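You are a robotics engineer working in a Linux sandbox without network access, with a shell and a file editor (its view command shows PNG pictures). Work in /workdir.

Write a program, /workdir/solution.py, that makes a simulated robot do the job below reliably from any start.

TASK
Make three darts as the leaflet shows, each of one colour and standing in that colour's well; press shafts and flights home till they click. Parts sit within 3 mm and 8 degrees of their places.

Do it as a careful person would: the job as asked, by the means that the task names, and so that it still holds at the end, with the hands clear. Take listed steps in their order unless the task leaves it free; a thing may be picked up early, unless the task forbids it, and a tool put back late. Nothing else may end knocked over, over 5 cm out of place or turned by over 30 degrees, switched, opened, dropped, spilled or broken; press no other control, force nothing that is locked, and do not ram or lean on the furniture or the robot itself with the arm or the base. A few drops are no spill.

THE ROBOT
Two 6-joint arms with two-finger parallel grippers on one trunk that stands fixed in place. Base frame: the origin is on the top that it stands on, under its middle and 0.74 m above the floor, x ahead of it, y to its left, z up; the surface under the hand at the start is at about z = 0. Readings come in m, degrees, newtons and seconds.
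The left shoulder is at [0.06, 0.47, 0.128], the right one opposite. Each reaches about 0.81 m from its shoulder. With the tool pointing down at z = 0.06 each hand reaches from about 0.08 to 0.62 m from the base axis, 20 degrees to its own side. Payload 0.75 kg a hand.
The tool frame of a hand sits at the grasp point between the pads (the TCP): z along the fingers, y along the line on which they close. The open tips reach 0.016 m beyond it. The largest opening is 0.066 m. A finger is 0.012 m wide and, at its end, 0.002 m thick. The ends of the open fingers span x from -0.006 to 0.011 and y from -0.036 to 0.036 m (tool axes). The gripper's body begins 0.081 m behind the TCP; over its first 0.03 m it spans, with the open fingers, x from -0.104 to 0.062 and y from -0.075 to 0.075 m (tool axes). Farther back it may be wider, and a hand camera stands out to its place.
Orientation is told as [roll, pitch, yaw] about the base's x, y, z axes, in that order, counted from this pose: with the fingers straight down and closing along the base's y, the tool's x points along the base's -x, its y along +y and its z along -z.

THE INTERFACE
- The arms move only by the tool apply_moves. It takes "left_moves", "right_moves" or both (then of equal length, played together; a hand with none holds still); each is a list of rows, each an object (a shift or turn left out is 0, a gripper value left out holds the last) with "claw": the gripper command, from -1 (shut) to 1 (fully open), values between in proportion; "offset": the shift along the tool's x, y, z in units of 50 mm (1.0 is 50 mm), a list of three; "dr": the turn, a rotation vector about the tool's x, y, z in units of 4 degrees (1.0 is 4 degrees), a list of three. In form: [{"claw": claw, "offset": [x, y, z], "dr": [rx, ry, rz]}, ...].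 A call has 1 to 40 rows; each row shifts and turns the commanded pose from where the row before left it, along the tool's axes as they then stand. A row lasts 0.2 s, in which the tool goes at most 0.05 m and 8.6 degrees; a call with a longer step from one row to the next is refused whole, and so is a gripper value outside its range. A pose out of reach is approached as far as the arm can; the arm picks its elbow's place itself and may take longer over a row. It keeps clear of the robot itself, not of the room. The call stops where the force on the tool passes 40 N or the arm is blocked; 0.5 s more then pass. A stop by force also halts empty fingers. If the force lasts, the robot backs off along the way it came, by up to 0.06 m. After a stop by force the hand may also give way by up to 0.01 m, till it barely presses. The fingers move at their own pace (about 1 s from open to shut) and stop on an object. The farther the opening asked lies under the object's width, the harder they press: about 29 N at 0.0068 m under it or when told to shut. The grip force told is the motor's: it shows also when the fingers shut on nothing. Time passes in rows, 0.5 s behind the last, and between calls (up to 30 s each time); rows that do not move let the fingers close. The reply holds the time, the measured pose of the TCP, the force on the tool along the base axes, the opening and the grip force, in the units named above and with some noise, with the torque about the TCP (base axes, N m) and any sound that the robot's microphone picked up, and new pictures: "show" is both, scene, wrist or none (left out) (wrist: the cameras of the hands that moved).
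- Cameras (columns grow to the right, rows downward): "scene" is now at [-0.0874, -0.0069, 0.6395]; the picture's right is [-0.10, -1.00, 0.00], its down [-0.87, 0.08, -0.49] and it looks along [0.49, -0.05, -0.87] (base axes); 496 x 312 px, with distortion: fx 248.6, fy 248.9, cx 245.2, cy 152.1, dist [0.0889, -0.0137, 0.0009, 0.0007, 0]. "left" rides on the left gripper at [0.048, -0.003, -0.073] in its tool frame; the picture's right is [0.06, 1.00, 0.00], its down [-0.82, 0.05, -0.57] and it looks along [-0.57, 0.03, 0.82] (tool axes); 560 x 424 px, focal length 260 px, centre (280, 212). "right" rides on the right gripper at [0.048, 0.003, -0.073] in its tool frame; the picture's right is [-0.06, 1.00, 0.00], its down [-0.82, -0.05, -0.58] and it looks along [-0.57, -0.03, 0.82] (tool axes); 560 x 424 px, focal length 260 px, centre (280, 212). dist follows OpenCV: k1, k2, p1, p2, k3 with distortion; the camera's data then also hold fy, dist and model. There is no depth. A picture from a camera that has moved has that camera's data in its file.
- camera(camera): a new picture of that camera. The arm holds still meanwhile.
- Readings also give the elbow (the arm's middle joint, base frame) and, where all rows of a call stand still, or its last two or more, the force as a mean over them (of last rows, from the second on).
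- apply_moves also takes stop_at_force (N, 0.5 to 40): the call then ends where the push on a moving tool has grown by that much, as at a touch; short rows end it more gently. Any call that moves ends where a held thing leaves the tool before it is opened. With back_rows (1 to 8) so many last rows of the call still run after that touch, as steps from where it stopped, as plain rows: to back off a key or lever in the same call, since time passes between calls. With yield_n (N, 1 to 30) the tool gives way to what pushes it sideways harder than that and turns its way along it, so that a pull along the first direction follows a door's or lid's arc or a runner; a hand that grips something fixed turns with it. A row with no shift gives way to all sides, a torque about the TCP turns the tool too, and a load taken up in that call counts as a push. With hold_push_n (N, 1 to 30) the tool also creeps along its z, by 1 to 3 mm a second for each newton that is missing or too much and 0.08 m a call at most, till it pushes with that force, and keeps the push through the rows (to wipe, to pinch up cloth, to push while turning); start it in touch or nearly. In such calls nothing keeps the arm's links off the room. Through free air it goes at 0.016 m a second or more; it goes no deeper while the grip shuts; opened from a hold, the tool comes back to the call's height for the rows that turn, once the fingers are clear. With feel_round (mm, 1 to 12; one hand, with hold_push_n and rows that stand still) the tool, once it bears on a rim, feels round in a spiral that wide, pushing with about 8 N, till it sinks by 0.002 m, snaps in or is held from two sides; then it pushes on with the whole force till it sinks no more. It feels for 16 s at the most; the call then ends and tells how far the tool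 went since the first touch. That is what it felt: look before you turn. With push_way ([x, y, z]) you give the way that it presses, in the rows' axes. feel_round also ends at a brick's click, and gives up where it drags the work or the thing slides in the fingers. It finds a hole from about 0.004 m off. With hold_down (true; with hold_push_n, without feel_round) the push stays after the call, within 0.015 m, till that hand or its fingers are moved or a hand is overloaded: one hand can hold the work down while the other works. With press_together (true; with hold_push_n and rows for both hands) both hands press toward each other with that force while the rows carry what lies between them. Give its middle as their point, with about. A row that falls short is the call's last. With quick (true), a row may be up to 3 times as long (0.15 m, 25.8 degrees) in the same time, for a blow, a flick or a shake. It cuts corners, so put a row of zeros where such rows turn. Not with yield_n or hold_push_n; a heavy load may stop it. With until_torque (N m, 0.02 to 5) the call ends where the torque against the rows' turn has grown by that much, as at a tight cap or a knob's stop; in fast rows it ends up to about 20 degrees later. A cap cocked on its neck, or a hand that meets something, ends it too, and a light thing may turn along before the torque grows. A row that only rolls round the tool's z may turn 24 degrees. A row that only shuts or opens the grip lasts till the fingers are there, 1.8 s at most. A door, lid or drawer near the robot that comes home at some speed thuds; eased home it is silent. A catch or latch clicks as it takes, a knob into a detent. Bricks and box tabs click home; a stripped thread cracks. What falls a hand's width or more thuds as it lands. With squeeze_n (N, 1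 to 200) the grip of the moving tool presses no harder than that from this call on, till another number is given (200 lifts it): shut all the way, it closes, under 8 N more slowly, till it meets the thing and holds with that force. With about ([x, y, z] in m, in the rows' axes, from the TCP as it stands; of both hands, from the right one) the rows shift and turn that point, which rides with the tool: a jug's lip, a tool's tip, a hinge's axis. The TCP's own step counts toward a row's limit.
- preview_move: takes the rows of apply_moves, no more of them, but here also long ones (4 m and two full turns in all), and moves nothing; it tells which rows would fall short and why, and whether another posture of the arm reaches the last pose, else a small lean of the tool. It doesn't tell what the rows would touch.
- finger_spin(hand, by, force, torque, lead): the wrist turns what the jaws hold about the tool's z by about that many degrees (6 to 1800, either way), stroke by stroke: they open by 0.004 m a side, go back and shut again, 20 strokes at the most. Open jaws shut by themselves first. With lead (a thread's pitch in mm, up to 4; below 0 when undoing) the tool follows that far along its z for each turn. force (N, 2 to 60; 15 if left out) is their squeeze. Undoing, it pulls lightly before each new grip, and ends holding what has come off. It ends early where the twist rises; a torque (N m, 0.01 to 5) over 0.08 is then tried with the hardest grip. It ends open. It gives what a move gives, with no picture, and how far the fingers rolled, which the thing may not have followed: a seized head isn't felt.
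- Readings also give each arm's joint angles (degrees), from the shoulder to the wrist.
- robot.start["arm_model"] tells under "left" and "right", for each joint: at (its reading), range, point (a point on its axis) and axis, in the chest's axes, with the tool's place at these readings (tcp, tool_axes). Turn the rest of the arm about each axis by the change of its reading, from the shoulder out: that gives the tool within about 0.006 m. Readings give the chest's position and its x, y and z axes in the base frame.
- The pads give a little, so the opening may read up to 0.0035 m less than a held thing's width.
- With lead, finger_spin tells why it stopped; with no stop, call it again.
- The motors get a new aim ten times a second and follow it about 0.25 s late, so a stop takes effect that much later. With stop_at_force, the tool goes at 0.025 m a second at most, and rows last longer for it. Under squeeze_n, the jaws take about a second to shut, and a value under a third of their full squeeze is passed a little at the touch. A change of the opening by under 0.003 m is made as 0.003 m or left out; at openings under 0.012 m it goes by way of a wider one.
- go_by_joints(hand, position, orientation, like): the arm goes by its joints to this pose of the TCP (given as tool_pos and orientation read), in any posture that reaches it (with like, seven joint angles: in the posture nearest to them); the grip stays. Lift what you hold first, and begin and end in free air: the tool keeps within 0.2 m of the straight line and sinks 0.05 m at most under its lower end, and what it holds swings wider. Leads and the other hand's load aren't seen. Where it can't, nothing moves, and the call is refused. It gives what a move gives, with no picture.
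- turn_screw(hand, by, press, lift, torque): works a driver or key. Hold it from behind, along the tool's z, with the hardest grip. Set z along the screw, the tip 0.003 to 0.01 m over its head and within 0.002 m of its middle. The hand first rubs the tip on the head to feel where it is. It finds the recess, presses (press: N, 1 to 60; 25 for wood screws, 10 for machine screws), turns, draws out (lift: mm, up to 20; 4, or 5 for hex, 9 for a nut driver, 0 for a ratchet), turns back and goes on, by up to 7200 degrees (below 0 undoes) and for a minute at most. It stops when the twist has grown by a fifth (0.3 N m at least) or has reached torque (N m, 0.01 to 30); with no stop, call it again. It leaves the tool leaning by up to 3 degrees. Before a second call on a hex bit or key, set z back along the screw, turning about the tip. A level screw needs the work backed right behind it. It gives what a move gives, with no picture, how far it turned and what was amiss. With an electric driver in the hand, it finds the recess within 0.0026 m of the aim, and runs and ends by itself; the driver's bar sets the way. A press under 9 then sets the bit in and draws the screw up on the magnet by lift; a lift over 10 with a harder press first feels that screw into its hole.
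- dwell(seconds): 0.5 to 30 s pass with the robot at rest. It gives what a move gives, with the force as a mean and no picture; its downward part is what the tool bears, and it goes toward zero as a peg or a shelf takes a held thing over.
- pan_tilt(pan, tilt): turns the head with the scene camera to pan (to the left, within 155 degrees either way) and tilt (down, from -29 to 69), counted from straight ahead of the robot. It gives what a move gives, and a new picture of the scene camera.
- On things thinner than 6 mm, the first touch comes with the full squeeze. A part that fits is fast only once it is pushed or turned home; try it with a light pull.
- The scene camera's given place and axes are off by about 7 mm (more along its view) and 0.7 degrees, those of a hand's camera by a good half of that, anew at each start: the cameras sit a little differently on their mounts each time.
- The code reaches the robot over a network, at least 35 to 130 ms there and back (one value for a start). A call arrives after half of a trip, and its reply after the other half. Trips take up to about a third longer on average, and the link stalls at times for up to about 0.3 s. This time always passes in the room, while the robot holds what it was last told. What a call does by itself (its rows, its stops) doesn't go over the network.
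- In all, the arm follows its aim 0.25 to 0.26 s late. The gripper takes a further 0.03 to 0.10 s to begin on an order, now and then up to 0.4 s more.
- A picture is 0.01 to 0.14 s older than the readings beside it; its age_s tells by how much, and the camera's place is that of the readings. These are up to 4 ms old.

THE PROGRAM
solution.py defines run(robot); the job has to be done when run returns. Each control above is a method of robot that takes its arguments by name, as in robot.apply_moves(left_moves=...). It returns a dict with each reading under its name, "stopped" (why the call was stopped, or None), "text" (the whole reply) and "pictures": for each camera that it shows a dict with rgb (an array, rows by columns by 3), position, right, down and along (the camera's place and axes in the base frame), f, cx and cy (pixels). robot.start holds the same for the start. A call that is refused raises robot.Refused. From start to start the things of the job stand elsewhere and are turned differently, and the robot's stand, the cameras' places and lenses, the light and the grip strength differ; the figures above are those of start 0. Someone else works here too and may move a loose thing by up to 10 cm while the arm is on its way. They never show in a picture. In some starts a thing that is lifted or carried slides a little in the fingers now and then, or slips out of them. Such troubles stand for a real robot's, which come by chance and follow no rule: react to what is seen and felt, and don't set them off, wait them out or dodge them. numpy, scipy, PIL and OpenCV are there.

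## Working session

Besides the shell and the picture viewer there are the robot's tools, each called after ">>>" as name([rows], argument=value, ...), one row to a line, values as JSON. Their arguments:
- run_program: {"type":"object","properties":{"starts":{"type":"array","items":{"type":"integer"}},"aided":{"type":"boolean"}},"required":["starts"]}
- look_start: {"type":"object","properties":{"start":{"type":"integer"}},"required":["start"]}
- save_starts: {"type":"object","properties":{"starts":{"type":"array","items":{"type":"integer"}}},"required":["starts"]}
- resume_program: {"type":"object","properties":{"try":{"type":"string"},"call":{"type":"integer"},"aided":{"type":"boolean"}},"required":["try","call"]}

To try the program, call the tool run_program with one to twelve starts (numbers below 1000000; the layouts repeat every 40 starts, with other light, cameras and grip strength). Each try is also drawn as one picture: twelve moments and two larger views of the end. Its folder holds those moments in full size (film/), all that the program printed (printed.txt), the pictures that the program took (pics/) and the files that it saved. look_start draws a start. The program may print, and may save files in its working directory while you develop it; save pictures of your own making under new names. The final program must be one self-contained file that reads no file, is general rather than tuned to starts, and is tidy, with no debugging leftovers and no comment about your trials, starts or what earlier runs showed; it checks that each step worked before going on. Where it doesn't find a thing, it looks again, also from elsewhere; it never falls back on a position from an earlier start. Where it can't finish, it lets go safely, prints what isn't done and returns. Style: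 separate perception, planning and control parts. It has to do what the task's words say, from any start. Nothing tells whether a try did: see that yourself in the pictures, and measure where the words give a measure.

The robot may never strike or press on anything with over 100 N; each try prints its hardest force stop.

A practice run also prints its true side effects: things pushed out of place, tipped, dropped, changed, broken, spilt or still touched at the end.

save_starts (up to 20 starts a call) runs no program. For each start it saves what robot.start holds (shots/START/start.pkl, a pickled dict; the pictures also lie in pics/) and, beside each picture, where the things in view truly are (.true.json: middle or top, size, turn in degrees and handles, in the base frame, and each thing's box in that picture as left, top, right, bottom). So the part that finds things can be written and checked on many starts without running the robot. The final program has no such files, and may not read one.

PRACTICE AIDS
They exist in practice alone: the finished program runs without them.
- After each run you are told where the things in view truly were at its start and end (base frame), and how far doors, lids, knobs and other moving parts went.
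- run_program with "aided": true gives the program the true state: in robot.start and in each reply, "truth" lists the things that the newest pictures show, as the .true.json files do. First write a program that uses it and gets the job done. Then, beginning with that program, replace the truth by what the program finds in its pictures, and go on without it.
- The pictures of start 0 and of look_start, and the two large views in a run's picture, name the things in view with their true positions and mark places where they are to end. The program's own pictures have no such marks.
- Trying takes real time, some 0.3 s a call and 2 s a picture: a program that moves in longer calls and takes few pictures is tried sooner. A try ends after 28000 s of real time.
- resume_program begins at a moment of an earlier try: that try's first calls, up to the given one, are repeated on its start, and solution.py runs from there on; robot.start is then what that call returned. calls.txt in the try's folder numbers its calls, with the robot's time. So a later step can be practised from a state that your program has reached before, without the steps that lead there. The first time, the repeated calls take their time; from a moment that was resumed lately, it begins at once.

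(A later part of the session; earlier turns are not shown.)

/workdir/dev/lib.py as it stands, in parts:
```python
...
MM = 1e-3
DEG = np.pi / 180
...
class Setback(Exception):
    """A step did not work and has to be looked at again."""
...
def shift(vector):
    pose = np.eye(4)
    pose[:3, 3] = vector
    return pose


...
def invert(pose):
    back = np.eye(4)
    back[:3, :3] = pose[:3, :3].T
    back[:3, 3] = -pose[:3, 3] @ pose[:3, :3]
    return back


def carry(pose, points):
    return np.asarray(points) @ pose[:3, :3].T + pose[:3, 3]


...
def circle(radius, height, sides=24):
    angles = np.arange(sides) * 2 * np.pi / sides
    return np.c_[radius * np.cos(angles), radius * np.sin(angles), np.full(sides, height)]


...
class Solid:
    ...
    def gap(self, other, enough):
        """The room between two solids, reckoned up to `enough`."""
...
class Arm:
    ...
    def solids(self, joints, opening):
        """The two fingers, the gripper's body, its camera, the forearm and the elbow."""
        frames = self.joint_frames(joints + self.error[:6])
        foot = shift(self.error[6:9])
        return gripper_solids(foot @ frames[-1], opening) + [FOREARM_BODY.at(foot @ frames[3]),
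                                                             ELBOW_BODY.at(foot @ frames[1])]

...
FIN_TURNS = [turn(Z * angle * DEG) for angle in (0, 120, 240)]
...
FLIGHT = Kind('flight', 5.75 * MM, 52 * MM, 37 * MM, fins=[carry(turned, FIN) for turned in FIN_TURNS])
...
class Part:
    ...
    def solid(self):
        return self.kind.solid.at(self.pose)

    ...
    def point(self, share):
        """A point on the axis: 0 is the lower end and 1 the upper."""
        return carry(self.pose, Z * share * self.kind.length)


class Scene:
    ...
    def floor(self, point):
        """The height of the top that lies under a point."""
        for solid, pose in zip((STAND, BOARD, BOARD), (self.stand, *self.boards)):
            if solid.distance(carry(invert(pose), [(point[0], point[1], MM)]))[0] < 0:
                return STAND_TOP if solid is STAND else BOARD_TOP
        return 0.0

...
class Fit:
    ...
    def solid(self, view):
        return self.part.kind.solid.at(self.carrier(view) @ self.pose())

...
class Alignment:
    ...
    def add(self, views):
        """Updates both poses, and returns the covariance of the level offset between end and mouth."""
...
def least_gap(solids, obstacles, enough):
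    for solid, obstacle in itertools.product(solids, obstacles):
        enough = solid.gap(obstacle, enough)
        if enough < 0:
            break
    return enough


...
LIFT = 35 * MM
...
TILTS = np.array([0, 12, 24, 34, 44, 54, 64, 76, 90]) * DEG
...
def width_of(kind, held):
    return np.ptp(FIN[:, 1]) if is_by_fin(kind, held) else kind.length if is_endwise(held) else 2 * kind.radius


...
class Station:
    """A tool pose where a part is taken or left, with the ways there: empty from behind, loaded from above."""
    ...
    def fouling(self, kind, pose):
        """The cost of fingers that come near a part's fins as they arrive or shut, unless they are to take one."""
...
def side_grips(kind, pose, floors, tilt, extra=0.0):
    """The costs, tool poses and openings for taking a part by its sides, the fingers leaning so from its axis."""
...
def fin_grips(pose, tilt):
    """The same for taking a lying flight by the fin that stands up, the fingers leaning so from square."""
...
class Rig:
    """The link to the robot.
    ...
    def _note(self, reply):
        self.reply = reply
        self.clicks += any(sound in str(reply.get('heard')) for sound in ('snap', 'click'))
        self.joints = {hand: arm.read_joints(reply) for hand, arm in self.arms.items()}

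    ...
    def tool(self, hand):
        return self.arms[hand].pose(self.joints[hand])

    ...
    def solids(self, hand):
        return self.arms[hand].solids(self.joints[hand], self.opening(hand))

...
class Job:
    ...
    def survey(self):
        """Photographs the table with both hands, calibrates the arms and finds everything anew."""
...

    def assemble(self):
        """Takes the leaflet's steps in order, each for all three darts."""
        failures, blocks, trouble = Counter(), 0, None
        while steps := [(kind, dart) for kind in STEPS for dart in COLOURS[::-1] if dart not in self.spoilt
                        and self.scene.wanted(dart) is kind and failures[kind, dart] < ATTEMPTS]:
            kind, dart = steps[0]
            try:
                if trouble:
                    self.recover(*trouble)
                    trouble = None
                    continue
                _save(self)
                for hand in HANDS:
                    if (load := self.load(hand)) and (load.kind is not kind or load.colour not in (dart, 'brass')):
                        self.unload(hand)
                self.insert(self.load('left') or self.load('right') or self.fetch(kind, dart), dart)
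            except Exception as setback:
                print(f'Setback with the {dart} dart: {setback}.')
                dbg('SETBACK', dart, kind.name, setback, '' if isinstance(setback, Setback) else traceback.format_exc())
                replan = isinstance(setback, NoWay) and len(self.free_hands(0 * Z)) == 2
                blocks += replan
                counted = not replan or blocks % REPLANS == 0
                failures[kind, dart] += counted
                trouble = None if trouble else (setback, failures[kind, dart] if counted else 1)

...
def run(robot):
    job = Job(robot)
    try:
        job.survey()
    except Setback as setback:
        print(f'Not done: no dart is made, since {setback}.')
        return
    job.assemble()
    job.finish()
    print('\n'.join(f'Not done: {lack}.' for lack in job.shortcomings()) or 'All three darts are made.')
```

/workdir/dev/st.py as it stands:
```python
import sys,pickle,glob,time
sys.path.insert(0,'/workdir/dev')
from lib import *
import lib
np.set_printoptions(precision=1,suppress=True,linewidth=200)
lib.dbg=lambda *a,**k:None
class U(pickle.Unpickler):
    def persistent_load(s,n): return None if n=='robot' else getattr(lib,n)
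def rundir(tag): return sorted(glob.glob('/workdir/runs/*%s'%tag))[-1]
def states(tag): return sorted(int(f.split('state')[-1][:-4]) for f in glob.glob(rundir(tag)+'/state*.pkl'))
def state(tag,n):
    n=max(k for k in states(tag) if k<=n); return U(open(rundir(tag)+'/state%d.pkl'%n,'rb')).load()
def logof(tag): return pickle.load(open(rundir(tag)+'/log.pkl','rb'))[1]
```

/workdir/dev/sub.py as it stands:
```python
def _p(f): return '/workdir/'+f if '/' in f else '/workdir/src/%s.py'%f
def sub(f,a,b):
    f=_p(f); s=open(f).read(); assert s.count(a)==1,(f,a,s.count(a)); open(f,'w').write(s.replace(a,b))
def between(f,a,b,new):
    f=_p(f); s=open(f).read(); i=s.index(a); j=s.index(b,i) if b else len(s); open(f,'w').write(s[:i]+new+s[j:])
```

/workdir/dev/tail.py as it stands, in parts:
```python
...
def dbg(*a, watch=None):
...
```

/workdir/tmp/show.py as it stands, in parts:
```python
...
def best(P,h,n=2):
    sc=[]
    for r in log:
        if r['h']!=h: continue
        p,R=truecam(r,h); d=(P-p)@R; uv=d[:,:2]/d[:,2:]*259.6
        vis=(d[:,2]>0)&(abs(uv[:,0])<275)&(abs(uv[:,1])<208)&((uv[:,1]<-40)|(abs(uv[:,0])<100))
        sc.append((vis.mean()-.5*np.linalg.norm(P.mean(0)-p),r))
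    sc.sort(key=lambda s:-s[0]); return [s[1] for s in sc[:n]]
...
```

```bash
cd /workdir; grep -l "slipped" runs/*/printed.txt | tr '\n' ' '; echo; cat runs/03[2-8]*/printed.txt | sed -E 's/(red|blue|green|brass) //g' | sort | uniq -c | sort -rn | head -30; ls runs/038_start121; grep -h "side effects" -r runs/03[4-8]*/*.txt | head -3
```

```text
runs/027_start3/printed.txt runs/027_start5/printed.txt runs/028_start5/printed.txt 
     44 All three darts are made.
     16 Setback with the dart: no hand can take the flight to its place.
     15 Setback with the dart: the right hand finds no clear way.
     12 Setback with the dart: the flight is not where it was.
      9 Setback with the dart: the flight is not found.
      5 Setback with the dart: the nose is not where it was.
      2 Setback with the dart: the shaft is not seen where it should be.
      2 Setback with the dart: the nose is not seen where it should be.
      2 Setback with the dart: the flight is not seen where it should be.
      2 Setback with the dart: the collar is not where it was.
      2 Setback with the dart: the collar is not seen in the fingers.
      2 Not done: the dart still needs its flight.
      1 nose 0.0 plan [-17.2 -41.6] got (array([ -1.6, -21.3,   0.6]), np.float64(0.0))
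      1 flight 0.1 plan [ 11.9 -28.6] got (array([ 13.1, -32.4, -10. ]), np.float64(0.1))
      1 flight 0.1 plan [  9.6 -23.1] got (array([ -1.6, -21.5,  -8.9]), np.float64(0.1))
      1 flight 0.0 plan [ 65.6 -27.2] got (array([ 51.6, -13.6,  -8.5]), np.float64(0.1))
      1 collar 1.0 plan [-23.1  -9.6] got (array([-17.4,  -6.9,  -0. ]), np.float64(1.0))
      1 collar 1.0 plan [ 9.6 23.1] got (array([ 8.9, 17.3,  0.6]), np.float64(1.0))
      1 []
      1 Setback with the dart: the left hand finds no clear way.
      1 Setback with the dart: the collar cannot be put in place as it is held.
      1 Setback with the dart: a move was stopped: stopped in row 5 (right hand): the force on the tool passed its limit at 48 N (the readings are from after the stop); the commanded pose is now the measuone.
      1 Setback with the dart: a move was stopped: stopped in row 3 (right hand): the force on the tool passed its limit at 42 N (the readings are from after the stop); the commanded pose is now the measuone.
calls.txt
film
film.png
log.pkl
pics
printed.txt
solution.py
state113.pkl
state126.pkl
state145.pkl
state153.pkl
state188.pkl
state199.pkl
state218.pkl
state230.pkl
state248.pkl
state258.pkl
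state287.pkl
state301.pkl
state322.pkl
state335.pkl
state359.pkl
state371.pkl
state401.pkl
state411.pkl
state442.pkl
state453.pkl
state474.pkl
state56.pkl
state81.pkl
state90.pkl
tiles.txt
tiles0.png
tiles1.png
trace.txt
```

```bash
cd /workdir; for d in runs/0[23]*; do n=$(grep -ciE "slip|left the|leaves|thud" $d/calls.txt); [ "$n" != 0 ] && echo -n "$d:$n "; done; echo; head -c 1200 runs/038_start121/calls.txt; cat > tmp/t1.py <<'E'
from st import *
import glob,collections,re
c=collections.Counter()
for d in sorted(glob.glob('/workdir/runs/03[1-8]_*')):
    try: log=logof(d.split('/')[-1])
    except Exception as e: print(d,e); continue
    for i,(n,k,r) in enumerate(log):
        if r.get('stopped'): print(d[-14:],i,r['stopped'][:150])
        if r.get('heard'): c[re.sub(r'[\d.]+','#',str(r['heard']))[:80]]+=1
print(c)
E
cp tmp/t1.py dev/t1.py; cd dev; ./py t1.py
```

```text
1 1.6 s apply_moves
2 3.6 s apply_moves
3 3.7 s preview_move
4 5.7 s apply_moves
5 6.5 s apply_moves
6 6.6 s preview_move
7 9.8 s apply_moves
8 10.6 s apply_moves
9 10.7 s preview_move
10 14.7 s apply_moves
11 15.6 s apply_moves
12 15.7 s preview_move
13 18.5 s apply_moves
14 19.3 s apply_moves
15 19.4 s preview_move
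16 21.2 s apply_moves
17 22.0 s apply_moves
18 22.1 s preview_move
19 23.7 s apply_moves
20 24.5 s apply_moves
21 24.7 s preview_move
22 26.3 s apply_moves
23 27.1 s apply_moves
24 27.2 s preview_move
25 29.6 s apply_moves
26 30.4 s apply_moves
27 30.5 s preview_move
28 33.3 s apply_moves
29 34.1 s apply_moves
30 34.2 s preview_move
31 36.2 s apply_moves
32 37.0 s apply_moves
33 37.1 s preview_move
34 40.1 s apply_moves
35 41.0 s apply_moves
36 41.1 s preview_move
37 44.9 s apply_moves
38 45.7 s apply_moves
39 45.8 s preview_move
40 48.6 s apply_moves
41 49.5 s apply_moves
42 49.5 s preview_move
43 51.6 s apply_moves
44 52.4 s apply_moves
45 52.5 s preview_move
46 53.9 s apply_moves
47 54.7 s apply_moves
48 54.8 s preview_move
49 56.4 s apply_moves
50 57.2 s apply_moves
51 57.3 s preview_move
52 59.8 s apply_moves
53 60.6 s apply_moves
54 60.7 s preview_move
55 63.4 s ns/031_start10 416 stopped in row 6 (right hand): the force on the tool passed its limit at 41 N (the readings are from after the stop); the commanded pose is now the me
uns/033_start4 354 stopped in row 3 (right hand): the force on the tool passed its limit at 42 N (the readings are from after the stop); the commanded pose is now the me
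uns/033_start6 546 stopped in row 5 (right hand): the force on the tool passed its limit at 48 N (the readings are from after the stop); the commanded pose is now the me
Counter({'snap': 308})
```

```bash
cd /workdir; cat > tmp/e.py <<'E'
from sub import *
between('80_job', "    def assemble(self):", "    def assemble(self):", '''    def begin(self):
        """Makes the first survey, more than once if need be; tells whether the furniture is found."""
        for _ in range(3):
            try:
                self.survey()
                return True
            except Exception as setback:
                print(f'Setback at the first look: {setback}.')
        return False

''') if False else None
sub('80_job', "    def assemble(self):", '''    def begin(self):
        """Makes the first survey, more than once if need be; tells whether the furniture is found."""
        for _ in range(3):
            try:
                self.survey()
                return True
            except Exception as setback:
                print(f'Setback at the first look: {setback}.')
        return False

    def assemble(self):''')
sub('80_job', '''    try:
        job.survey()
    except Setback as setback:
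        print(f'Not done: no dart is made, since {setback}.')
        return
''', '''    if not job.begin():
        print('Not done: no dart is made.')
        return
''')
E
dev/py tmp/e.py 2>&1 | tail -3; tail -12 src/80_job.py; dev/build.sh
cat > tmp/drop.py <<'E'

_job_run = _run
def _run(robot):
    rng = np.random.default_rng(int(abs(robot.start['left_tool_pos'][0] * 1e4 + robot.start['right_tool_pos'][1] * 1e7)))
    chosen = set(rng.choice(12, 3, replace=False).tolist()); count = [0]; armed = [False]
    hover, play = Job.hover, Rig._play
    seen = set()
    def _hover(self, part, goal):
        if goal.target and id(part) not in seen:
            seen.add(id(part)); armed[0] = part if len(seen) - 1 in chosen else False
        try: return hover(self, part, goal)
        finally: armed[0] = False
    def _play(self, rows, **options):
        part = armed[0]
        if part and part.hand in rows and len(rows[part.hand]) >= 2:
            armed[0] = False
            r = rows[part.hand]; k = rng.integers(1, len(r) + 1)
            r = [dict(x) for x in r[:k]] + [{'claw': 0.0}, {'claw': -1.0}]
            self._note(self.robot.apply_moves(**{part.hand + '_moves': r}))
            dbg('INJECT', part, self.tool(part.hand)[:3, 3] / MM, self.reply.get('heard'))
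            self.command[part.hand] = self.aim[part.hand] = self.joints[part.hand]; self.freedom[part.hand] = 0
            raise Setback('injected slip')
        return play(self, rows, **options)
    Job.hover, Rig._play = _hover, _play
    _job_run(robot)
E
cat dev/lib.py dev/tail.py tmp/drop.py > solution.py; python -c "import ast;ast.parse(open('solution.py').read())"
```

```text
                yield f'the {dart} dart still needs its {kind.name}'
        yield from (f'the {part} was not heard to click' for part in self.scene.parts if part.unclicked)


def run(robot):
    job = Job(robot)
    if not job.begin():
        print('Not done: no dart is made.')
        return
    job.assemble()
    job.finish()
    print('\n'.join(f'Not done: {lack}.' for lack in job.shortcomings()) or 'All three darts are made.')
```

>>> run_program(starts=[131,132,133,134,135,136], aided=true)

```text
start 131: the program ran to its end; ended at 966 s after 619 calls; force stops 0; side effects: none; picture: runs/039_start131/film.png
truly, at the start (base frame, m): dart stand middle [0.253, -0.026, 0.016], turned -95.0 degrees; red dart nose middle [0.398, 0.051, 0.014], turned 85.0 degrees; blue dart nose middle [0.296, 0.113, 0.009], turned -178.0 degrees; brass collar middle [0.437, -0.359, 0.015], turned 103.0 degrees; green dart nose middle [0.195, 0.214, 0.023], turned 79.0 degrees; brass collar middle [0.296, -0.388, 0.015], turned -129.0 degrees; red dart shaft middle [0.38, 0.182, 0.071], turned -89.0 degrees; red dart flight middle [0.472, -0.313, 0.023], turned -79.0 degrees; blue dart shaft middle [0.377, 0.312, 0.071], turned -89.0 degrees; blue dart flight middle [0.159, -0.115, 0.014], turned 15.0 degrees; green dart shaft middle [0.379, 0.247, 0.071], turned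 -89.0 degrees; green dart flight middle [0.179, -0.38, 0.011], turned -169.0 degrees; flight board middle [0.331, -0.285, 0.011], turned -89.0 degrees; shaft board middle [0.319, 0.246, 0.017], turned -89.0 degrees; dart leaflet middle [0.571, -0.015, 0.133], turned -89.0 degrees
truly, at the end (base frame, m): dart stand middle [0.253, -0.026, 0.016], turned -95.0 degrees; red dart nose middle [0.26, 0.049, 0.036], turned 76.0 degrees; brass collar middle [0.26, 0.049, 0.056], turned 42.0 degrees; blue dart nose middle [0.253, -0.026, 0.036], turned 28.0 degrees; brass collar middle [0.246, -0.101, 0.056], turned 164.0 degrees; green dart nose middle [0.246, -0.101, 0.036], turned -93.0 degrees; brass collar middle [0.253, -0.026, 0.056], turned -81.0 degrees; red dart shaft middle [0.26, 0.049, 0.096], turned -15.0 degrees; red dart flight middle [0.263, 0.053, 0.166], turned 142.0 degrees; blue dart shaft middle [0.253, -0.026, 0.096], turned -119.0 degrees; blue dart flight middle [0.253, -0.021, 0.166], turned -180.0 degrees; green dart shaft middle [0.246, -0.101, 0.096], turned -150.0 degrees; green dart flight middle [0.244, -0.097, 0.166], turned -150.0 degrees; flight board middle [0.331, -0.285, 0.011], turned -89.0 degrees; shaft board middle [0.318, 0.246, 0.017], turned -89.0 degrees; dart leaflet middle [0.571, -0.015, 0.133], turned -89.0 degrees
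Setback with the green dart: injected slip.
The green nose has slipped out of the fingers.
Setback with the red dart: injected slip.
The red nose has slipped out of the fingers.
Setback with the blue dart: injected slip.
The brass collar has slipped out of the fingers.
All three darts are made.

start 132: the program ran to its end; ended at 1342 s after 956 calls; force stops 0; side effects: none; picture: runs/039_start132/film.png
truly, at the start (base frame, m): dart stand middle [0.265, -0.019, 0.016], turned -91.0 degrees; red dart nose middle [0.329, 0.44, 0.014], turned -145.0 degrees; brass collar middle [0.316, -0.485, 0.006], turned -63.0 degrees; blue dart nose middle [0.489, 0.31, 0.009], turned -76.0 degrees; brass collar middle [0.358, 0.026, 0.006], turned 115.0 degrees; green dart nose middle [0.35, -0.018, 0.014], turned -31.0 degrees; brass collar middle [0.128, -0.269, 0.006], turned 36.0 degrees; red dart shaft middle [0.38, 0.173, 0.071], turned -90.0 degrees; red dart flight middle [0.244, -0.291, 0.023], turned 49.0 degrees; blue dart shaft middle [0.38, 0.303, 0.071], turned -90.0 degrees; blue dart flight middle [0.363, -0.327, 0.023], turned 14.0 degrees; green dart shaft middle [0.38, 0.238, 0.071], turned -90.0 degrees; green dart flight middle [0.197, -0.43, 0.014], turned -96.0 degrees; flight board middle [0.32, -0.293, 0.011], turned -90.0 degrees; dart leaflet middle [0.566, -0.028, 0.133], turned -90.0 degrees; shaft board middle [0.32, 0.238, 0.017], turned -90.0 degrees
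truly, at the end (base frame, m): dart stand middle [0.265, -0.019, 0.016], turned -91.0 degrees; red dart nose middle [0.267, 0.056, 0.036], turned -147.0 degrees; brass collar middle [0.265, -0.019, 0.056], turned 72.0 degrees; blue dart nose middle [0.265, -0.019, 0.036], turned -80.0 degrees; brass collar middle [0.263, -0.094, 0.056], turned 145.0 degrees; green dart nose middle [0.264, -0.095, 0.036], turned 171.0 degrees; brass collar middle [0.267, 0.056, 0.056], turned -84.0 degrees; red dart shaft middle [0.267, 0.056, 0.096], turned -22.0 degrees; red dart flight middle [0.27, 0.06, 0.166], turned 149.0 degrees; blue dart shaft middle [0.265, -0.019, 0.096], turned -45.0 degrees; blue dart flight middle [0.268, -0.015, 0.166], turned 146.0 degrees; green dart shaft middle [0.264, -0.095, 0.096], turned -149.0 degrees; green dart flight middle [0.197, -0.43, 0.014], turned -96.0 degrees; flight board middle [0.32, -0.293, 0.011], turned -90.0 degrees; shaft board middle [0.32, 0.238, 0.017], turned -90.0 degrees; dart leaflet middle [0.566, -0.028, 0.133], turned -90.0 degrees
Setback with the green dart: injected slip.
The green nose has slipped out of the fingers.
Setback with the blue dart: injected slip.
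The blue nose has slipped out of the fingers.
Setback with the red dart: injected slip.
The red shaft has slipped out of the fingers.
Setback with the green dart: no hand can get at the green flight.
Setback with the green dart: no hand can get at the green flight.
Setback with the green dart: no hand can get at the green flight.
Setback with the green dart: no hand can get at the green flight.
Setback with the green dart: no hand can get at the green flight.
Setback with the green dart: no hand can get at the green flight.
Setback with the green dart: no hand can get at the green flight.
Setback with the green dart: no hand can get at the green flight.
Setback with the green dart: no hand can get at the green flight.
Setback with the green dart: no hand can get at the green flight.
Setback with the green dart: no hand can get at the green flight.
Setback with the green dart: no hand can get at the green flight.
Not done: the green dart still needs its flight.

start 133: the program ran to its end; ended at 2209 s after 1647 calls; force stops 4, the hardest at 52 N; side effects: none; picture: runs/039_start133/film.png
truly, at the start (base frame, m): dart stand middle [0.273, -0.019, 0.016], turned -88.0 degrees; red dart nose middle [0.4, 0.134, 0.023], turned 15.0 degrees; brass collar middle [0.365, -0.507, 0.006], turned -14.0 degrees; blue dart nose middle [0.366, 0.338, 0.023], turned -161.0 degrees; brass collar middle [0.202, -0.251, 0.015], turned -142.0 degrees; green dart nose middle [0.384, 0.017, 0.014], turned 139.0 degrees; brass collar middle [0.193, -0.308, 0.015], turned -152.0 degrees; red dart shaft middle [0.392, 0.169, 0.071], turned -91.0 degrees; red dart flight middle [0.413, -0.118, 0.014], turned 35.0 degrees; blue dart shaft middle [0.394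, 0.299, 0.071], turned -91.0 degrees; blue dart flight middle [0.421, -0.196, 0.023], turned 65.0 degrees; green dart shaft middle [0.393, 0.234, 0.071], turned -91.0 degrees; green dart flight middle [0.383, -0.4, 0.023], turned 133.0 degrees; shaft board middle [0.332, 0.235, 0.017], turned -91.0 degrees; flight board middle [0.325, -0.296, 0.011], turned -91.0 degrees; dart leaflet middle [0.575, -0.035, 0.133], turned -91.0 degrees
truly, at the end (base frame, m): dart stand middle [0.273, -0.019, 0.016], turned -88.0 degrees; red dart nose middle [0.27, 0.057, 0.036], turned 60.0 degrees; brass collar middle [0.276, -0.093, 0.056], turned 76.0 degrees; blue dart nose middle [0.273, -0.019, 0.036], turned -163.0 degrees; brass collar middle [0.253, -0.142, 0.006], turned -142.0 degrees; green dart nose middle [0.276, -0.094, 0.036], turned 137.0 degrees; brass collar middle [0.274, -0.019, 0.056], turned 124.0 degrees; red dart shaft middle [0.27, 0.057, 0.096], turned -15.0 degrees; red dart flight middle [0.413, -0.118, 0.014], turned 35.0 degrees; blue dart shaft middle [0.273, -0.019, 0.096], turned -31.0 degrees; blue dart flight middle [0.278, -0.02, 0.166], turned 72.0 degrees; green dart shaft middle [0.276, -0.094, 0.096], turned -19.0 degrees; green dart flight middle [0.384, -0.4, 0.023], turned 133.0 degrees; flight board middle [0.325, -0.297, 0.011], turned -91.0 degrees; shaft board middle [0.332, 0.235, 0.017], turned -91.0 degrees; dart leaflet middle [0.575, -0.035, 0.133], turned -91.0 degrees
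Setback with the blue dart: injected slip.
The blue nose has slipped out of the fingers.
Setback with the blue dart: no hand can get at the blue nose.
Setback with the blue dart: injected slip.
The blue nose has slipped out of the fingers.
Setback with the blue dart: injected slip.
The brass collar has slipped out of the fingers.
Setback with the red dart: no hand can get at the brass collar.
Setback with the red dart: no hand can get at the brass collar.
Setback with the red dart: the stand and the boards are not found.
Setback with the red dart: no hand can get at the brass collar.
Setback with the red dart: the stand and the boards are not found.
Setback with the red dart: no hand can get at the brass collar.
Setback with the red dart: a move was stopped: stopped in row 3 (right hand): the force on the tool passed its limit at 52 N (the readings are from after the stop); the commanded pose is now the measured one.
Setback with the red dart: a move was stopped: stopped in row 3 (right hand): the force on the tool passed its limit at 44 N (the readings are from after the stop); the commanded pose is now the measured one.
Setback with the red dart: the stand and the boards are not found.
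Setback with the red dart: a move was stopped: stopped in row 3 (right hand): the force on the tool passed its limit at 41 N (the readings are from after the stop); the commanded pose is now the measured one.
Setback with the red dart: the stand and the boards are not found.
Setback with the red dart: a move was stopped: stopped in row 2 (right hand): the force on the tool passed its limit at 50 N (the readings are from after the stop); the commanded pose is now the measured one.
Not done: the red dart still needs its collar.
Not done: the green dart is no longer seen in its well.

start 134: the program ran to its end; ended at 2732 s after 1900 calls; force stops 0; side effects: none; picture: runs/039_start134/film.png
truly, at the start (base frame, m): dart stand middle [0.295, -0.028, 0.016], turned -109.0 degrees; red dart nose middle [0.17, -0.055, 0.014], turned 52.0 degrees; blue dart nose middle [0.367, 0.263, 0.023], turned 104.0 degrees; brass collar middle [0.208, -0.37, 0.015], turned -10.0 degrees; green dart nose middle [0.212, 0.226, 0.023], turned -120.0 degrees; red dart shaft middle [0.395, 0.17, 0.071], turned -89.0 degrees; red dart flight middle [0.329, -0.336, 0.023], turned 119.0 degrees; blue dart shaft middle [0.394, 0.3, 0.071], turned -89.0 degrees; blue dart flight middle [0.246, -0.426, 0.014], turned 143.0 degrees; green dart shaft middle [0.395, 0.235, 0.071], turned -89.0 degrees; green dart flight middle [0.357, -0.202, 0.023], turned 51.0 degrees; shaft board middle [0.335, 0.234, 0.017], turned -90.0 degrees; flight board middle [0.34, -0.297, 0.011], turned -89.0 degrees; dart leaflet middle [0.584, -0.03, 0.133], turned -89.0 degrees
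truly, at the end (base frame, m): dart stand middle [0.295, -0.028, 0.016], turned -109.0 degrees; red dart nose middle [0.32, 0.043, 0.036], turned 52.0 degrees; brass collar middle [0.273, -0.046, 0.039], turned -139.0 degrees; blue dart nose middle [0.295, -0.029, 0.036], turned 14.0 degrees; brass collar middle [0.295, -0.029, 0.056], turned 153.0 degrees; green dart nose middle [0.271, -0.099, 0.036], turned -54.0 degrees; brass collar middle [0.271, -0.1, 0.056], turned -78.0 degrees; red dart shaft middle [0.32, 0.043, 0.096], turned 31.0 degrees; red dart flight middle [0.328, -0.337, 0.023], turned 119.0 degrees; blue dart shaft middle [0.295, -0.029, 0.096], turned -14.0 degrees; blue dart flight middle [0.299, -0.027, 0.166], turned 116.0 degrees; green dart shaft middle [0.271, -0.103, 0.096], turned -33.0 degrees; green dart flight middle [0.274, -0.109, 0.166], turned 87.0 degrees; flight board middle [0.339, -0.297, 0.011], turned -89.0 degrees; shaft board middle [0.335, 0.231, 0.017], turned -89.0 degrees; dart leaflet middle [0.584, -0.03, 0.133], turned -90.0 degrees
Setback with the green dart: injected slip.
The green shaft has slipped out of the fingers.
Setback with the green dart: the green shaft is not where it was.
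Setback with the blue dart: injected slip.
The blue shaft has slipped out of the fingers.
Setback with the blue dart: the blue nose is not seen where it should be.
Setback with the blue dart: the brass collar is not seen in the fingers.
Setback with the red dart: injected slip.
The brass collar has slipped out of the fingers.
Setback with the red dart: no hand can get at the brass collar.
Setback with the red dart: no hand can get at the brass collar.
Setback with the red dart: no hand can get at the brass collar.
Setback with the red dart: no hand can get at the brass collar.
Setback with the red dart: no hand can get at the brass collar.
Setback with the red dart: no hand can get at the brass collar.
Setback with the red dart: no hand can get at the brass collar.
Setback with the red dart: no hand can get at the brass collar.
Setback with the red dart: no hand can get at the brass collar.
Setback with the red dart: no hand can get at the brass collar.
Setback with the red dart: no hand can get at the brass collar.
Setback with the green dart: the green flight does not go in.
Setback with the green dart: the green flight does not go in.
Not done: the red dart still needs its collar.
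Not done: the green shaft was not heard to click.
Not done: the green flight was not heard to click.

start 135: the program ran to its end; ended at 930 s after 615 calls; force stops 0; side effects: none; picture: runs/039_start135/film.png
truly, at the start (base frame, m): dart stand middle [0.25, -0.024, 0.016], turned -83.0 degrees; red dart nose middle [0.208, 0.122, 0.023], turned 105.0 degrees; brass collar middle [0.39, -0.138, 0.006], turned -71.0 degrees; blue dart nose middle [0.182, 0.285, 0.023], turned 90.0 degrees; brass collar middle [0.392, -0.328, 0.015], turned 9.0 degrees; green dart nose middle [0.127, 0.047, 0.014], turned 36.0 degrees; brass collar middle [0.131, -0.102, 0.006], turned -51.0 degrees; red dart shaft middle [0.368, 0.161, 0.071], turned -91.0 degrees; red dart flight middle [0.216, -0.427, 0.007], turned 69.0 degrees; blue dart shaft middle [0.37, 0.291, 0.071], turned -91.0 degrees; blue dart flight middle [0.359, -0.071, 0.014], turned -32.0 degrees; green dart shaft middle [0.369, 0.226, 0.071], turned -91.0 degrees; green dart flight middle [0.142, -0.276, 0.014], turned -2.0 degrees; dart leaflet middle [0.551, -0.042, 0.133], turned -91.0 degrees; shaft board middle [0.309, 0.227, 0.017], turned -91.0 degrees; flight board middle [0.301, -0.304, 0.011], turned -91.0 degrees
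truly, at the end (base frame, m): dart stand middle [0.25, -0.024, 0.016], turned -83.0 degrees; red dart nose middle [0.241, 0.05, 0.036], turned 109.0 degrees; brass collar middle [0.25, -0.025, 0.056], turned -109.0 degrees; blue dart nose middle [0.25, -0.025, 0.036], turned 176.0 degrees; brass collar middle [0.259, -0.099, 0.056], turned 69.0 degrees; green dart nose middle [0.26, -0.099, 0.036], turned 108.0 degrees; brass collar middle [0.241, 0.05, 0.056], turned -82.0 degrees; red dart shaft middle [0.241, 0.05, 0.096], turned -29.0 degrees; red dart flight middle [0.24, 0.046, 0.166], turned -15.0 degrees; blue dart shaft middle [0.25, -0.025, 0.096], turned 165.0 degrees; blue dart flight middle [0.249, -0.02, 0.166], turned -169.0 degrees; green dart shaft middle [0.26, -0.099, 0.096], turned -30.0 degrees; green dart flight middle [0.256, -0.097, 0.166], turned -118.0 degrees; flight board middle [0.302, -0.304, 0.011], turned -91.0 degrees; shaft board middle [0.308, 0.228, 0.017], turned -91.0 degrees; dart leaflet middle [0.552, -0.042, 0.133], turned -91.0 degrees
Setback with the green dart: injected slip.
The green nose has slipped out of the fingers.
Setback with the blue dart: injected slip.
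The blue nose has slipped out of the fingers.
Setback with the red dart: injected slip.
The red flight has slipped out of the fingers.
All three darts are made.

start 136: the program ran to its end; ended at 1031 s after 650 calls; force stops 0; side effects: none; picture: runs/039_start136/film.png
truly, at the start (base frame, m): dart stand middle [0.27, -0.028, 0.016], turned -90.0 degrees; red dart nose middle [0.324, 0.312, 0.023], turned -130.0 degrees; blue dart nose middle [0.338, 0.152, 0.023], turned -170.0 degrees; brass collar middle [0.348, -0.353, 0.015], turned -147.0 degrees; green dart nose middle [0.355, 0.084, 0.014], turned 178.0 degrees; red dart shaft middle [0.366, 0.183, 0.071], turned -92.0 degrees; red dart flight middle [0.399, -0.203, 0.023], turned 121.0 degrees; blue dart shaft middle [0.37, 0.313, 0.071], turned -92.0 degrees; blue dart flight middle [0.363, -0.125, 0.014], turned 180.0 degrees; green dart shaft middle [0.368, 0.248, 0.071], turned -92.0 degrees; green dart flight middle [0.168, 0.018, 0.014], turned 133.0 degrees; shaft board middle [0.308, 0.25, 0.017], turned -92.0 degrees; flight board middle [0.291, -0.281, 0.011], turned -92.0 degrees; dart leaflet middle [0.546, -0.024, 0.133], turned -92.0 degrees
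truly, at the end (base frame, m): dart stand middle [0.27, -0.028, 0.016], turned -90.0 degrees; red dart nose middle [0.27, 0.047, 0.036], turned 18.0 degrees; brass collar middle [0.27, 0.047, 0.056], turned 163.0 degrees; blue dart nose middle [0.27, -0.028, 0.036], turned 56.0 degrees; brass collar middle [0.27, -0.028, 0.056], turned 19.0 degrees; green dart nose middle [0.27, -0.103, 0.036], turned 42.0 degrees; brass collar middle [0.27, -0.103, 0.056], turned 8.0 degrees; red dart shaft middle [0.27, 0.047, 0.096], turned -31.0 degrees; red dart flight middle [0.267, 0.05, 0.166], turned -133.0 degrees; blue dart shaft middle [0.27, -0.028, 0.096], turned 106.0 degrees; blue dart flight middle [0.271, -0.033, 0.166], turned 5.0 degrees; green dart shaft middle [0.27, -0.103, 0.096], turned -149.0 degrees; green dart flight middle [0.266, -0.105, 0.166], turned -61.0 degrees; shaft board middle [0.308, 0.25, 0.017], turned -92.0 degrees; flight board middle [0.29, -0.28, 0.011], turned -92.0 degrees; dart leaflet middle [0.546, -0.024, 0.133], turned -92.0 degrees
Setback with the green dart: injected slip.
The green nose has slipped out of the fingers.
Setback with the green dart: injected slip.
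The brass collar has slipped out of the fingers.
Setback with the green dart: injected slip.
The green flight has slipped out of the fingers.
All three darts are made.
```

```bash
cd /workdir; cat dev/k.sh; cat dev/st.py; grep -nE "INJECT|SETBACK|FREE|DETOUR|survey|saved" runs/039_start132/trace.txt | cut -c1-150 | head -70
```

```text
#!/bin/bash
# key lines of a run's trace between two call numbers; optional extra regex
d=$(ls -d /workdir/runs/*${1} | tail -1)
awk -v a=${2:-0} -v b=${3:-99999} '$1+0>=a && $1+0<=b' $d/trace.txt | grep -E " by |DETOUR|SETBACK|JAM|NOCLICK|search|inspect|review|Traceback|Error|cpu ${4:+|$4}" | cut -c1-${W:-150}
import sys,pickle,glob,time
sys.path.insert(0,'/workdir/dev')
from lib import *
import lib
np.set_printoptions(precision=1,suppress=True,linewidth=200)
lib.dbg=lambda *a,**k:None
class U(pickle.Unpickler):
    def persistent_load(s,n): return None if n=='robot' else getattr(lib,n)
def rundir(tag): return sorted(glob.glob('/workdir/runs/*%s'%tag))[-1]
def states(tag): return sorted(int(f.split('state')[-1][:-4]) for f in glob.glob(rundir(tag)+'/state*.pkl'))
def state(tag,n):
    n=max(k for k in states(tag) if k<=n); return U(open(rundir(tag)+'/state%d.pkl'%n,'rb')).load()
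def logof(tag): return pickle.load(open(rundir(tag)+'/log.pkl','rb'))[1]
2:  56  61.8   survey [267.8 -22.9   0. ] []
3:  56  61.8 saved 56
11:  67  89.5 INJECT green nose [266.4 -98.9  95.3] None
12:  67  89.5 SETBACK green nose injected slip 
19:  78 108.2 saved 78
44:  99 149.5 saved 99
53: 110 162.4 saved 110
63: 124 185.0 INJECT blue nose [366.4 312.8 264.5] thud
64: 124 185.0 SETBACK blue nose injected slip 
67: 129 189.1 saved 129
70: 132 194.3 blue nose DETOUR inf 0.80 False
107: 174 268.4 saved 174
117: 186 285.4 saved 186
155: 216 332.6 saved 216
184: 236 354.9 saved 236
191: 244 363.2 saved 244
251: 291 444.2 saved 291
261: 301 455.1 saved 301
308: 337 508.6 saved 337
319: 348 520.1 saved 348
330: 363 544.3 INJECT red shaft [331.  163.6 216.6] thud
331: 363 544.3 SETBACK red shaft injected slip 
334: 368 548.1 saved 368
373: 400 599.0 saved 400
386: 413 611.9 saved 413
412: 434 662.2 saved 434
424: 448 677.2 saved 448
449: 469 714.8 saved 469
459: 481 729.4 saved 481
484: 502 762.0 saved 502
495: 515 777.0 saved 515
496: 515 777.0 green flight FREE by 
497: 515 777.0 SETBACK green flight no hand can get at the green flight 
498: 517 780.8 saved 517
499: 517 780.8 green flight FREE by 
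500: 517 780.8 SETBACK green flight no hand can get at the green flight 
522: 577 848.7   survey [268.  -23.1   0. ] []
523: 577 848.7 saved 577
524: 577 848.7 green flight FREE by 
525: 577 848.7 SETBACK green flight no hand can get at the green flight 
526: 579 857.0 saved 579
527: 579 857.0 green flight FREE by 
528: 579 857.0 SETBACK green flight no hand can get at the green flight 
550: 639 924.3   survey [267.9 -23.    0. ] []
551: 639 924.3 saved 639
552: 639 924.3 green flight FREE by 
553: 639 924.3 SETBACK green flight no hand can get at the green flight 
554: 641 932.8 saved 641
555: 641 932.8 green flight FREE by 
556: 641 932.8 SETBACK green flight no hand can get at the green flight 
578: 701 1000.2   survey [268.  -23.1   0. ] []
579: 701 1000.2 saved 701
580: 701 1000.2 green flight FREE by 
581: 701 1000.2 SETBACK green flight no hand can get at the green flight 
582: 703 1008.6 saved 703
583: 703 1008.6 green flight FREE by 
584: 703 1008.6 SETBACK green flight no hand can get at the green flight 
606: 763 1075.8   survey [267.9 -23.    0. ] []
607: 763 1075.8 saved 763
608: 763 1075.8 green flight FREE by 
609: 763 1075.8 SETBACK green flight no hand can get at the green flight 
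610: 765 1082.7 saved 765
611: 765 1082.7 green flight FREE by 
612: 765 1082.7 SETBACK green flight no hand can get at the green flight 
634: 825 1149.0   survey [268.1 -23.2   0. ] []
635: 825 1149.0 saved 825
636: 825 1149.0 green flight FREE by 
637: 825 1149.0 SETBACK green flight no hand can get at the green flight 
638: 827 1156.5 saved 827
639: 827 1156.5 green flight FREE by 
```

```bash
cd /workdir; cat dev/tcover.py
```

```text
from st import *
import time
kinds=sys.argv[1].split(','); N=int(sys.argv[2]); seed=int(sys.argv[3]) if len(sys.argv)>3 else 0
rng=np.random.default_rng(seed)
tags=['031_start13','031_start9','031_start10','031_start3']
J={}
for tag in tags:
    for n in states(tag):
        s=state(tag,n)
        if len(s)>1: continue
        job=s[0]; w=[job.scene.wanted(d) for d in COLOURS]
        for kind in STEPS:
            if w[1] is kind and w[0] is kind and w[2] is not kind and not any(p.hand for p in job.scene.parts): J.setdefault((tag,kind.name),job)
def attempt(job,part,kind):
    scene=job.scene; goal=goal_for(scene,'blue'); log=[]
    for left in (2,1,0):
        cost,pick=plan_transfer(scene,part,plan_picks(scene,job.arms,part,part.pose),goal)
        detour=left and cost>FAIR_COST and plan_detour(scene,job.arms,part,goal,min(cost-1.5,WORST_COST))
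        if detour: log.append('D%.0f'%detour[0].cost); part.pose=detour[1].poses[0]
        elif pick: return cost,log
        else:
            t=time.time(); picks=plan_picks(scene,job.arms,part,part.pose,any_end=True)
            sh=plan_shove(scene,job.arms,part)
            return np.inf,log+['F99','picks %d'%len(picks),sh and ('shove',sh[0].arm.hand,(sh[1].tool-sh[0].tool)[:3,3]/MM,sh[0].tool[:3,2]),'%.0fs'%(time.time()-t)]
for name in kinds:
    kind=getattr(lib,name.upper()); res=[]; skipped=0; t0=time.time()
    while len(res)<N:
        job=J[tags[rng.integers(len(tags))],name]; scene=job.scene
        for a in job.arms.values(): a.barred=[]
        part=[p for p in scene.parts if p.kind is kind and not p.dart and p.colour in ('blue','brass')][0]
        xy=np.array([rng.uniform(0.13,0.52),rng.uniform(-0.53,0.5),0]); xy=carry(scene.boards[1],rng.uniform(-1,1,3)*(0.125,0.085,0)) if sys.argv[4:]==['board'] else xy; xy[2]=scene.floor(xy)
        turns=resting_turns(kind); standing=kind.holes and rng.random()<0.3
        if kind is FLIGHT: t=turn(Z*rng.uniform(0,6.3))@turn(Y*85*DEG)@turn(Z*rng.choice([0,60])*DEG)
        else: t=turns[-1-rng.integers(2 if kind is NOSE else 1)] if standing else turn(Z*rng.uniform(0,6.3))@turn(Y*90*DEG)
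        pose=shift(-Z*0.5*MM)@resting_goal(kind,[t],xy).poses[0]; sol=kind.solid.at(pose)
        if xy[2]>0.02 or len({scene.floor(p) for p in sol.points})>1: continue
        near=least_gap([sol],scene.things(part)+scene.tops()[:1],.2)
        if near<0.003 or sys.argv[4:]==['near'] and near>0.025: skipped+=near>0.025; continue
        keep=part.pose; part.pose=pose; t1=time.time()
        cost,log=attempt(job,part,kind); part.pose=keep
        res.append(cost)
        if cost>12 or (log and float(log[0][1:])>12): print(name,'at',xy/MM,'axis',pose[:3,2],'cost %.0f'%cost,log,'%.0fs'%(time.time()-t1),'near: stand %.0f things %.0f'%(least_gap([sol],scene.tops()[:1],.2)/MM,least_gap([sol],scene.things(part),.2)/MM),flush=True)
    res=np.array(res); print(name,'fail',np.isinf(res).sum(),'of',N,'(+%d far)'%skipped,'%.0fs'%(time.time()-t0),flush=True)
```

```bash
cd /workdir; ls -d runs/*start12 runs/*start52 2>/dev/null; for d in runs/03*_start12; do grep -E "green flight" $d/trace.txt | grep -E " by |DETOUR|SETBACK" | cut -c1-140; done; cat > dev/t1.py <<'E'
from st import *
job=state('039_start132',515)[0]; sc=job.scene
p=[p for p in sc.parts if p.kind is FLIGHT and p.colour=='green'][0]
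print(p.pose[:3,3]/MM,p.pose[:3,:3].round(2).tolist(),[ (p.pose@t)[2,0].round(2) for t in FIN_TURNS], p.point(1)/MM)
print('board',sc.boards[1][:3,3]/MM, carry(invert(sc.boards[1]),[p.point(0),p.point(1)])/MM, p.solid().points[:,2].min()/MM)
print('gaps',[round(p.solid().gap(t,.2)/MM) for t in sc.things(p)])
for a in job.arms.values(): print(a.hand,a.error[:6]/DEG,a.error[6:9]/MM,len(a.barred))
pose=p.pose; kind=FLIGHT
things,tops=sc.things(p),sc.tops()
floors = {sc.floor(carry(pose, Z * 0.75 * kind.length) + aside) for aside in circle(18 * MM, 0, 12)}
print(floors)
arm=job.arms['right']
def show(name,grips):
    n=0;r=0;best=[]
    for cost,tool,op in grips:
        n+=1; st=Station(arm,tool,LIFT,width_of(kind,invert(tool)@pose),op)
        if st.strain<np.inf:
            r+=1; so=[arm.solids(j,o) for j,o in zip(st.postures,st.openings)]
            best.append((round(st.strain,1),round(min(least_gap(s[:2],tops,.02) for s in so)/MM,1),round(min(least_gap(s[:2],things,.02) for s in so)/MM,1),round(min(least_gap(s[2:],things+tops,.05) for s in so)/MM,1),round(st.fouling(kind,pose),1)))
    print(name,n,r,[tuple(map(float,b)) for b in sorted(best,key=lambda b:-b[3])[:2]])
for tilt in np.r_[TILTS[:-1],-TILTS[1:-1]]: show('side %.0f'%(tilt/DEG),side_grips(kind,pose,floors,tilt))
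for tilt in (-24,-12,0,12,24): show('fin %d'%tilt,fin_grips(pose,tilt*DEG))
for tilt in (90,105,120,-90,-105,-120): show('tail %d'%tilt,side_grips(kind,pose@shift(Z*3*MM),floors,tilt*DEG))
E
cd dev; ./py t1.py
```

```text
runs/031_start12
runs/032_start12
runs/033_start12
 390 579.9 SETBACK green flight no hand can take the green flight to its place
 392 582.1 SETBACK green flight no hand can take the green flight to its place
 452 650.3 SETBACK green flight no hand can take the green flight to its place
 454 656.9 SETBACK green flight no hand can take the green flight to its place
 514 724.4 SETBACK green flight no hand can take the green flight to its place
 516 730.8 SETBACK green flight no hand can take the green flight to its place
 576 797.8 SETBACK green flight no hand can take the green flight to its place
 578 804.3 SETBACK green flight no hand can take the green flight to its place
 638 871.5 SETBACK green flight no hand can take the green flight to its place
 640 877.7 SETBACK green flight no hand can take the green flight to its place
 700 944.8 SETBACK green flight no hand can take the green flight to its place
 702 951.9 SETBACK green flight no hand can take the green flight to its place
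 416 617.9 green flight DETOUR inf 5.98 False
 419 624.1 SETBACK green flight the right hand finds no clear way
 421 625.8 green flight DETOUR inf 6.17 False
 424 627.5 SETBACK green flight the right hand finds no clear way
 542 760.7 green flight DETOUR inf 8.40 False
 545 775.1 SETBACK green flight the right hand finds no clear way
 547 776.8 green flight DETOUR inf 6.39 False
 550 779.4 SETBACK green flight the right hand finds no clear way
 669 913.4 green flight DETOUR inf 8.32 False
 676 932.7 SETBACK green flight the green flight is not where it was
 682 938.4 green flight DETOUR inf 4.90 False
 685 941.5 SETBACK green flight the right hand finds no clear way
 861 1140.2 green flight DETOUR inf 8.37 False
 880 1178.2 green flight by right cost 6.1 tilt 76.00
 394 581.8 green flight DETOUR inf 4.55 False
 397 588.0 SETBACK green flight the right hand finds no clear way 
 399 589.7 green flight DETOUR inf 4.86 False
 406 596.1 SETBACK green flight the right hand finds no clear way 
 409 599.1 green flight DETOUR inf 4.53 False
 412 601.6 SETBACK green flight the right hand finds no clear way 
 415 604.7 green flight DETOUR inf 5.05 False
 418 611.4 SETBACK green flight the right hand finds no clear way 
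 421 614.5 green flight DETOUR inf 6.69 False
 424 621.2 SETBACK green flight the right hand finds no clear way 
 427 624.3 green flight DETOUR inf 5.82 False
 430 630.8 SETBACK green flight the right hand finds no clear way 
 433 633.9 green flight DETOUR inf 11.05 False
 436 635.7 SETBACK green flight the right hand finds no clear way 
 439 638.8 green flight DETOUR inf 5.78 False
 442 645.7 SETBACK green flight the right hand finds no clear way 
 503 713.7 green flight DETOUR inf 12.23 False
 522 742.8 green flight by right cost 5.9 tilt 76.00
[ 219.7 -436.6   14.4] [[-0.09, -0.12, -0.99], [0.02, -0.99, 0.11], [-1.0, -0.01, 0.09]] [np.float64(-1.0), np.float64(0.49), np.float64(0.51)] [ 168.2 -430.6   19.2]
board [ 319.  -297.9    0. ] [[ -97.9 -139.7   14.4]
 [-149.4 -134.3   19.2]] -1.4473941527501748
gaps [200, 61, 200, 200, 200, 200, 4, 200, 200, 200, 200, 200, 200, 200, 200, 200, 70, 101]
left [ 0.   0.3 -0.4 -1.8 -1.8  1.7] [-0.   0.1  0.9] 0
right [-0.   0.4 -0.3 -2.   1.2 -4.7] [ 0.  -0.1  0.6] 0
{0.0}
side 0 44 0 []
side 12 44 0 []
side 24 22 0 []
side 34 22 0 []
side 44 22 0 []
side 54 22 0 []
side 64 22 0 []
side 76 22 2 [(0.1, 1.8, -16.7, -6.6, 0.0), (0.1, 4.6, -16.2, -6.6, 0.0)]
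side -12 44 0 []
side -24 22 0 []
side -34 22 0 []
side -44 22 0 []
side -54 22 0 []
side -64 22 0 []
side -76 22 2 [(0.1, 1.8, -10.9, -8.9, 0.7), (0.1, 4.2, -9.9, -8.9, 0.4)]
fin -24 0 0 []
fin -12 0 0 []
fin 0 0 0 []
fin 12 0 0 []
fin 24 0 0 []
tail 90 22 4 [(0.0, 1.2, -9.0, 11.4, 0.8), (0.0, 3.8, -7.6, 11.4, 0.2)]
tail 105 22 12 [(0.0, 2.5, 0.4, 16.6, inf), (0.0, 4.2, 1.2, 16.6, inf)]
tail 120 22 14 [(0.1, 2.3, 2.5, 17.8, inf), (0.1, 3.6, 3.4, 17.8, inf)]
tail -90 22 4 [(0.1, 3.7, -6.0, 4.2, inf), (0.1, 5.6, -5.6, 4.2, inf)]
tail -105 22 12 [(0.0, 5.1, 0.8, 17.5, inf), (0.0, 6.0, 1.8, 17.5, inf)]
tail -120 22 22 [(0.0, 5.1, 2.2, 18.2, inf), (0.0, 5.6, 3.3, 18.2, inf)]
```

```bash
cd /workdir; grep -E "INJECT|SETBACK|FREE|DETOUR|survey|explained|review" runs/039_start133/trace.txt | cut -c1-130 | head -70
```

```text
  56  62.2   explained 0.91
  56  62.2   survey [266.9 -19.4   0. ] []
  97 134.3 INJECT blue nose [314.6 104.9 142.5] thud
  97 134.3 SETBACK blue nose injected slip 
 105 144.1 blue nose FREE by 
 105 144.1 SETBACK blue nose no hand can get at the blue nose 
 165 213.8   explained 0.91
 165 213.8   survey [266.9 -19.8   0. ] []
 168 230.1 blue nose FREE by 
 180 252.4 blue nose DETOUR inf 1.67 False
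 215 308.9 INJECT blue nose [278.2 -14.  128.4] None
 215 308.9 SETBACK blue nose injected slip 
 451 675.3 INJECT brass collar [ 231.3 -178.6  147.4] thud
 451 675.3 SETBACK blue collar injected slip 
 490 730.1 brass collar FREE by 
 490 730.1 SETBACK red collar no hand can get at the brass collar 
 493 740.6 brass collar FREE by 
 493 740.6 SETBACK red collar no hand can get at the brass collar 
 669 946.8 SETBACK red collar the stand and the boards are not found 
 669 946.8 brass collar FREE by 
 669 946.8 SETBACK red collar no hand can get at the brass collar 
 845 1154.5 SETBACK red collar the stand and the boards are not found 
 845 1154.5 brass collar FREE by 
 845 1154.5 SETBACK red collar no hand can get at the brass collar 
1021 1360.7   explained 0.95
1021 1360.7   review: gone green
1021 1360.7   survey [ 524.1 -134.5    0. ] ['blue flight']
1021 1360.7 brass collar FREE by 
1027 1396.8 SETBACK red collar a move was stopped: stopped in row 3 (right hand): the force on the tool passed its limit at 52 N (
1039 1414.0 brass collar FREE by 
1044 1438.5 SETBACK red collar a move was stopped: stopped in row 3 (right hand): the force on the tool passed its limit at 44 N (
1220 1637.6 SETBACK red collar the stand and the boards are not found 
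1220 1637.6 brass collar FREE by 
1225 1665.0 SETBACK red collar a move was stopped: stopped in row 3 (right hand): the force on the tool passed its limit at 41 N (
1401 1864.6 SETBACK red collar the stand and the boards are not found 
1401 1864.6 brass collar FREE by 
1407 1892.1 SETBACK red collar a move was stopped: stopped in row 2 (right hand): the force on the tool passed its limit at 50 N (
1583 2091.4   explained 0.91
1583 2091.4   survey [266.8 -19.5   0. ] []
1583 2091.4 blue flight DETOUR 7.29 0.04 False
```

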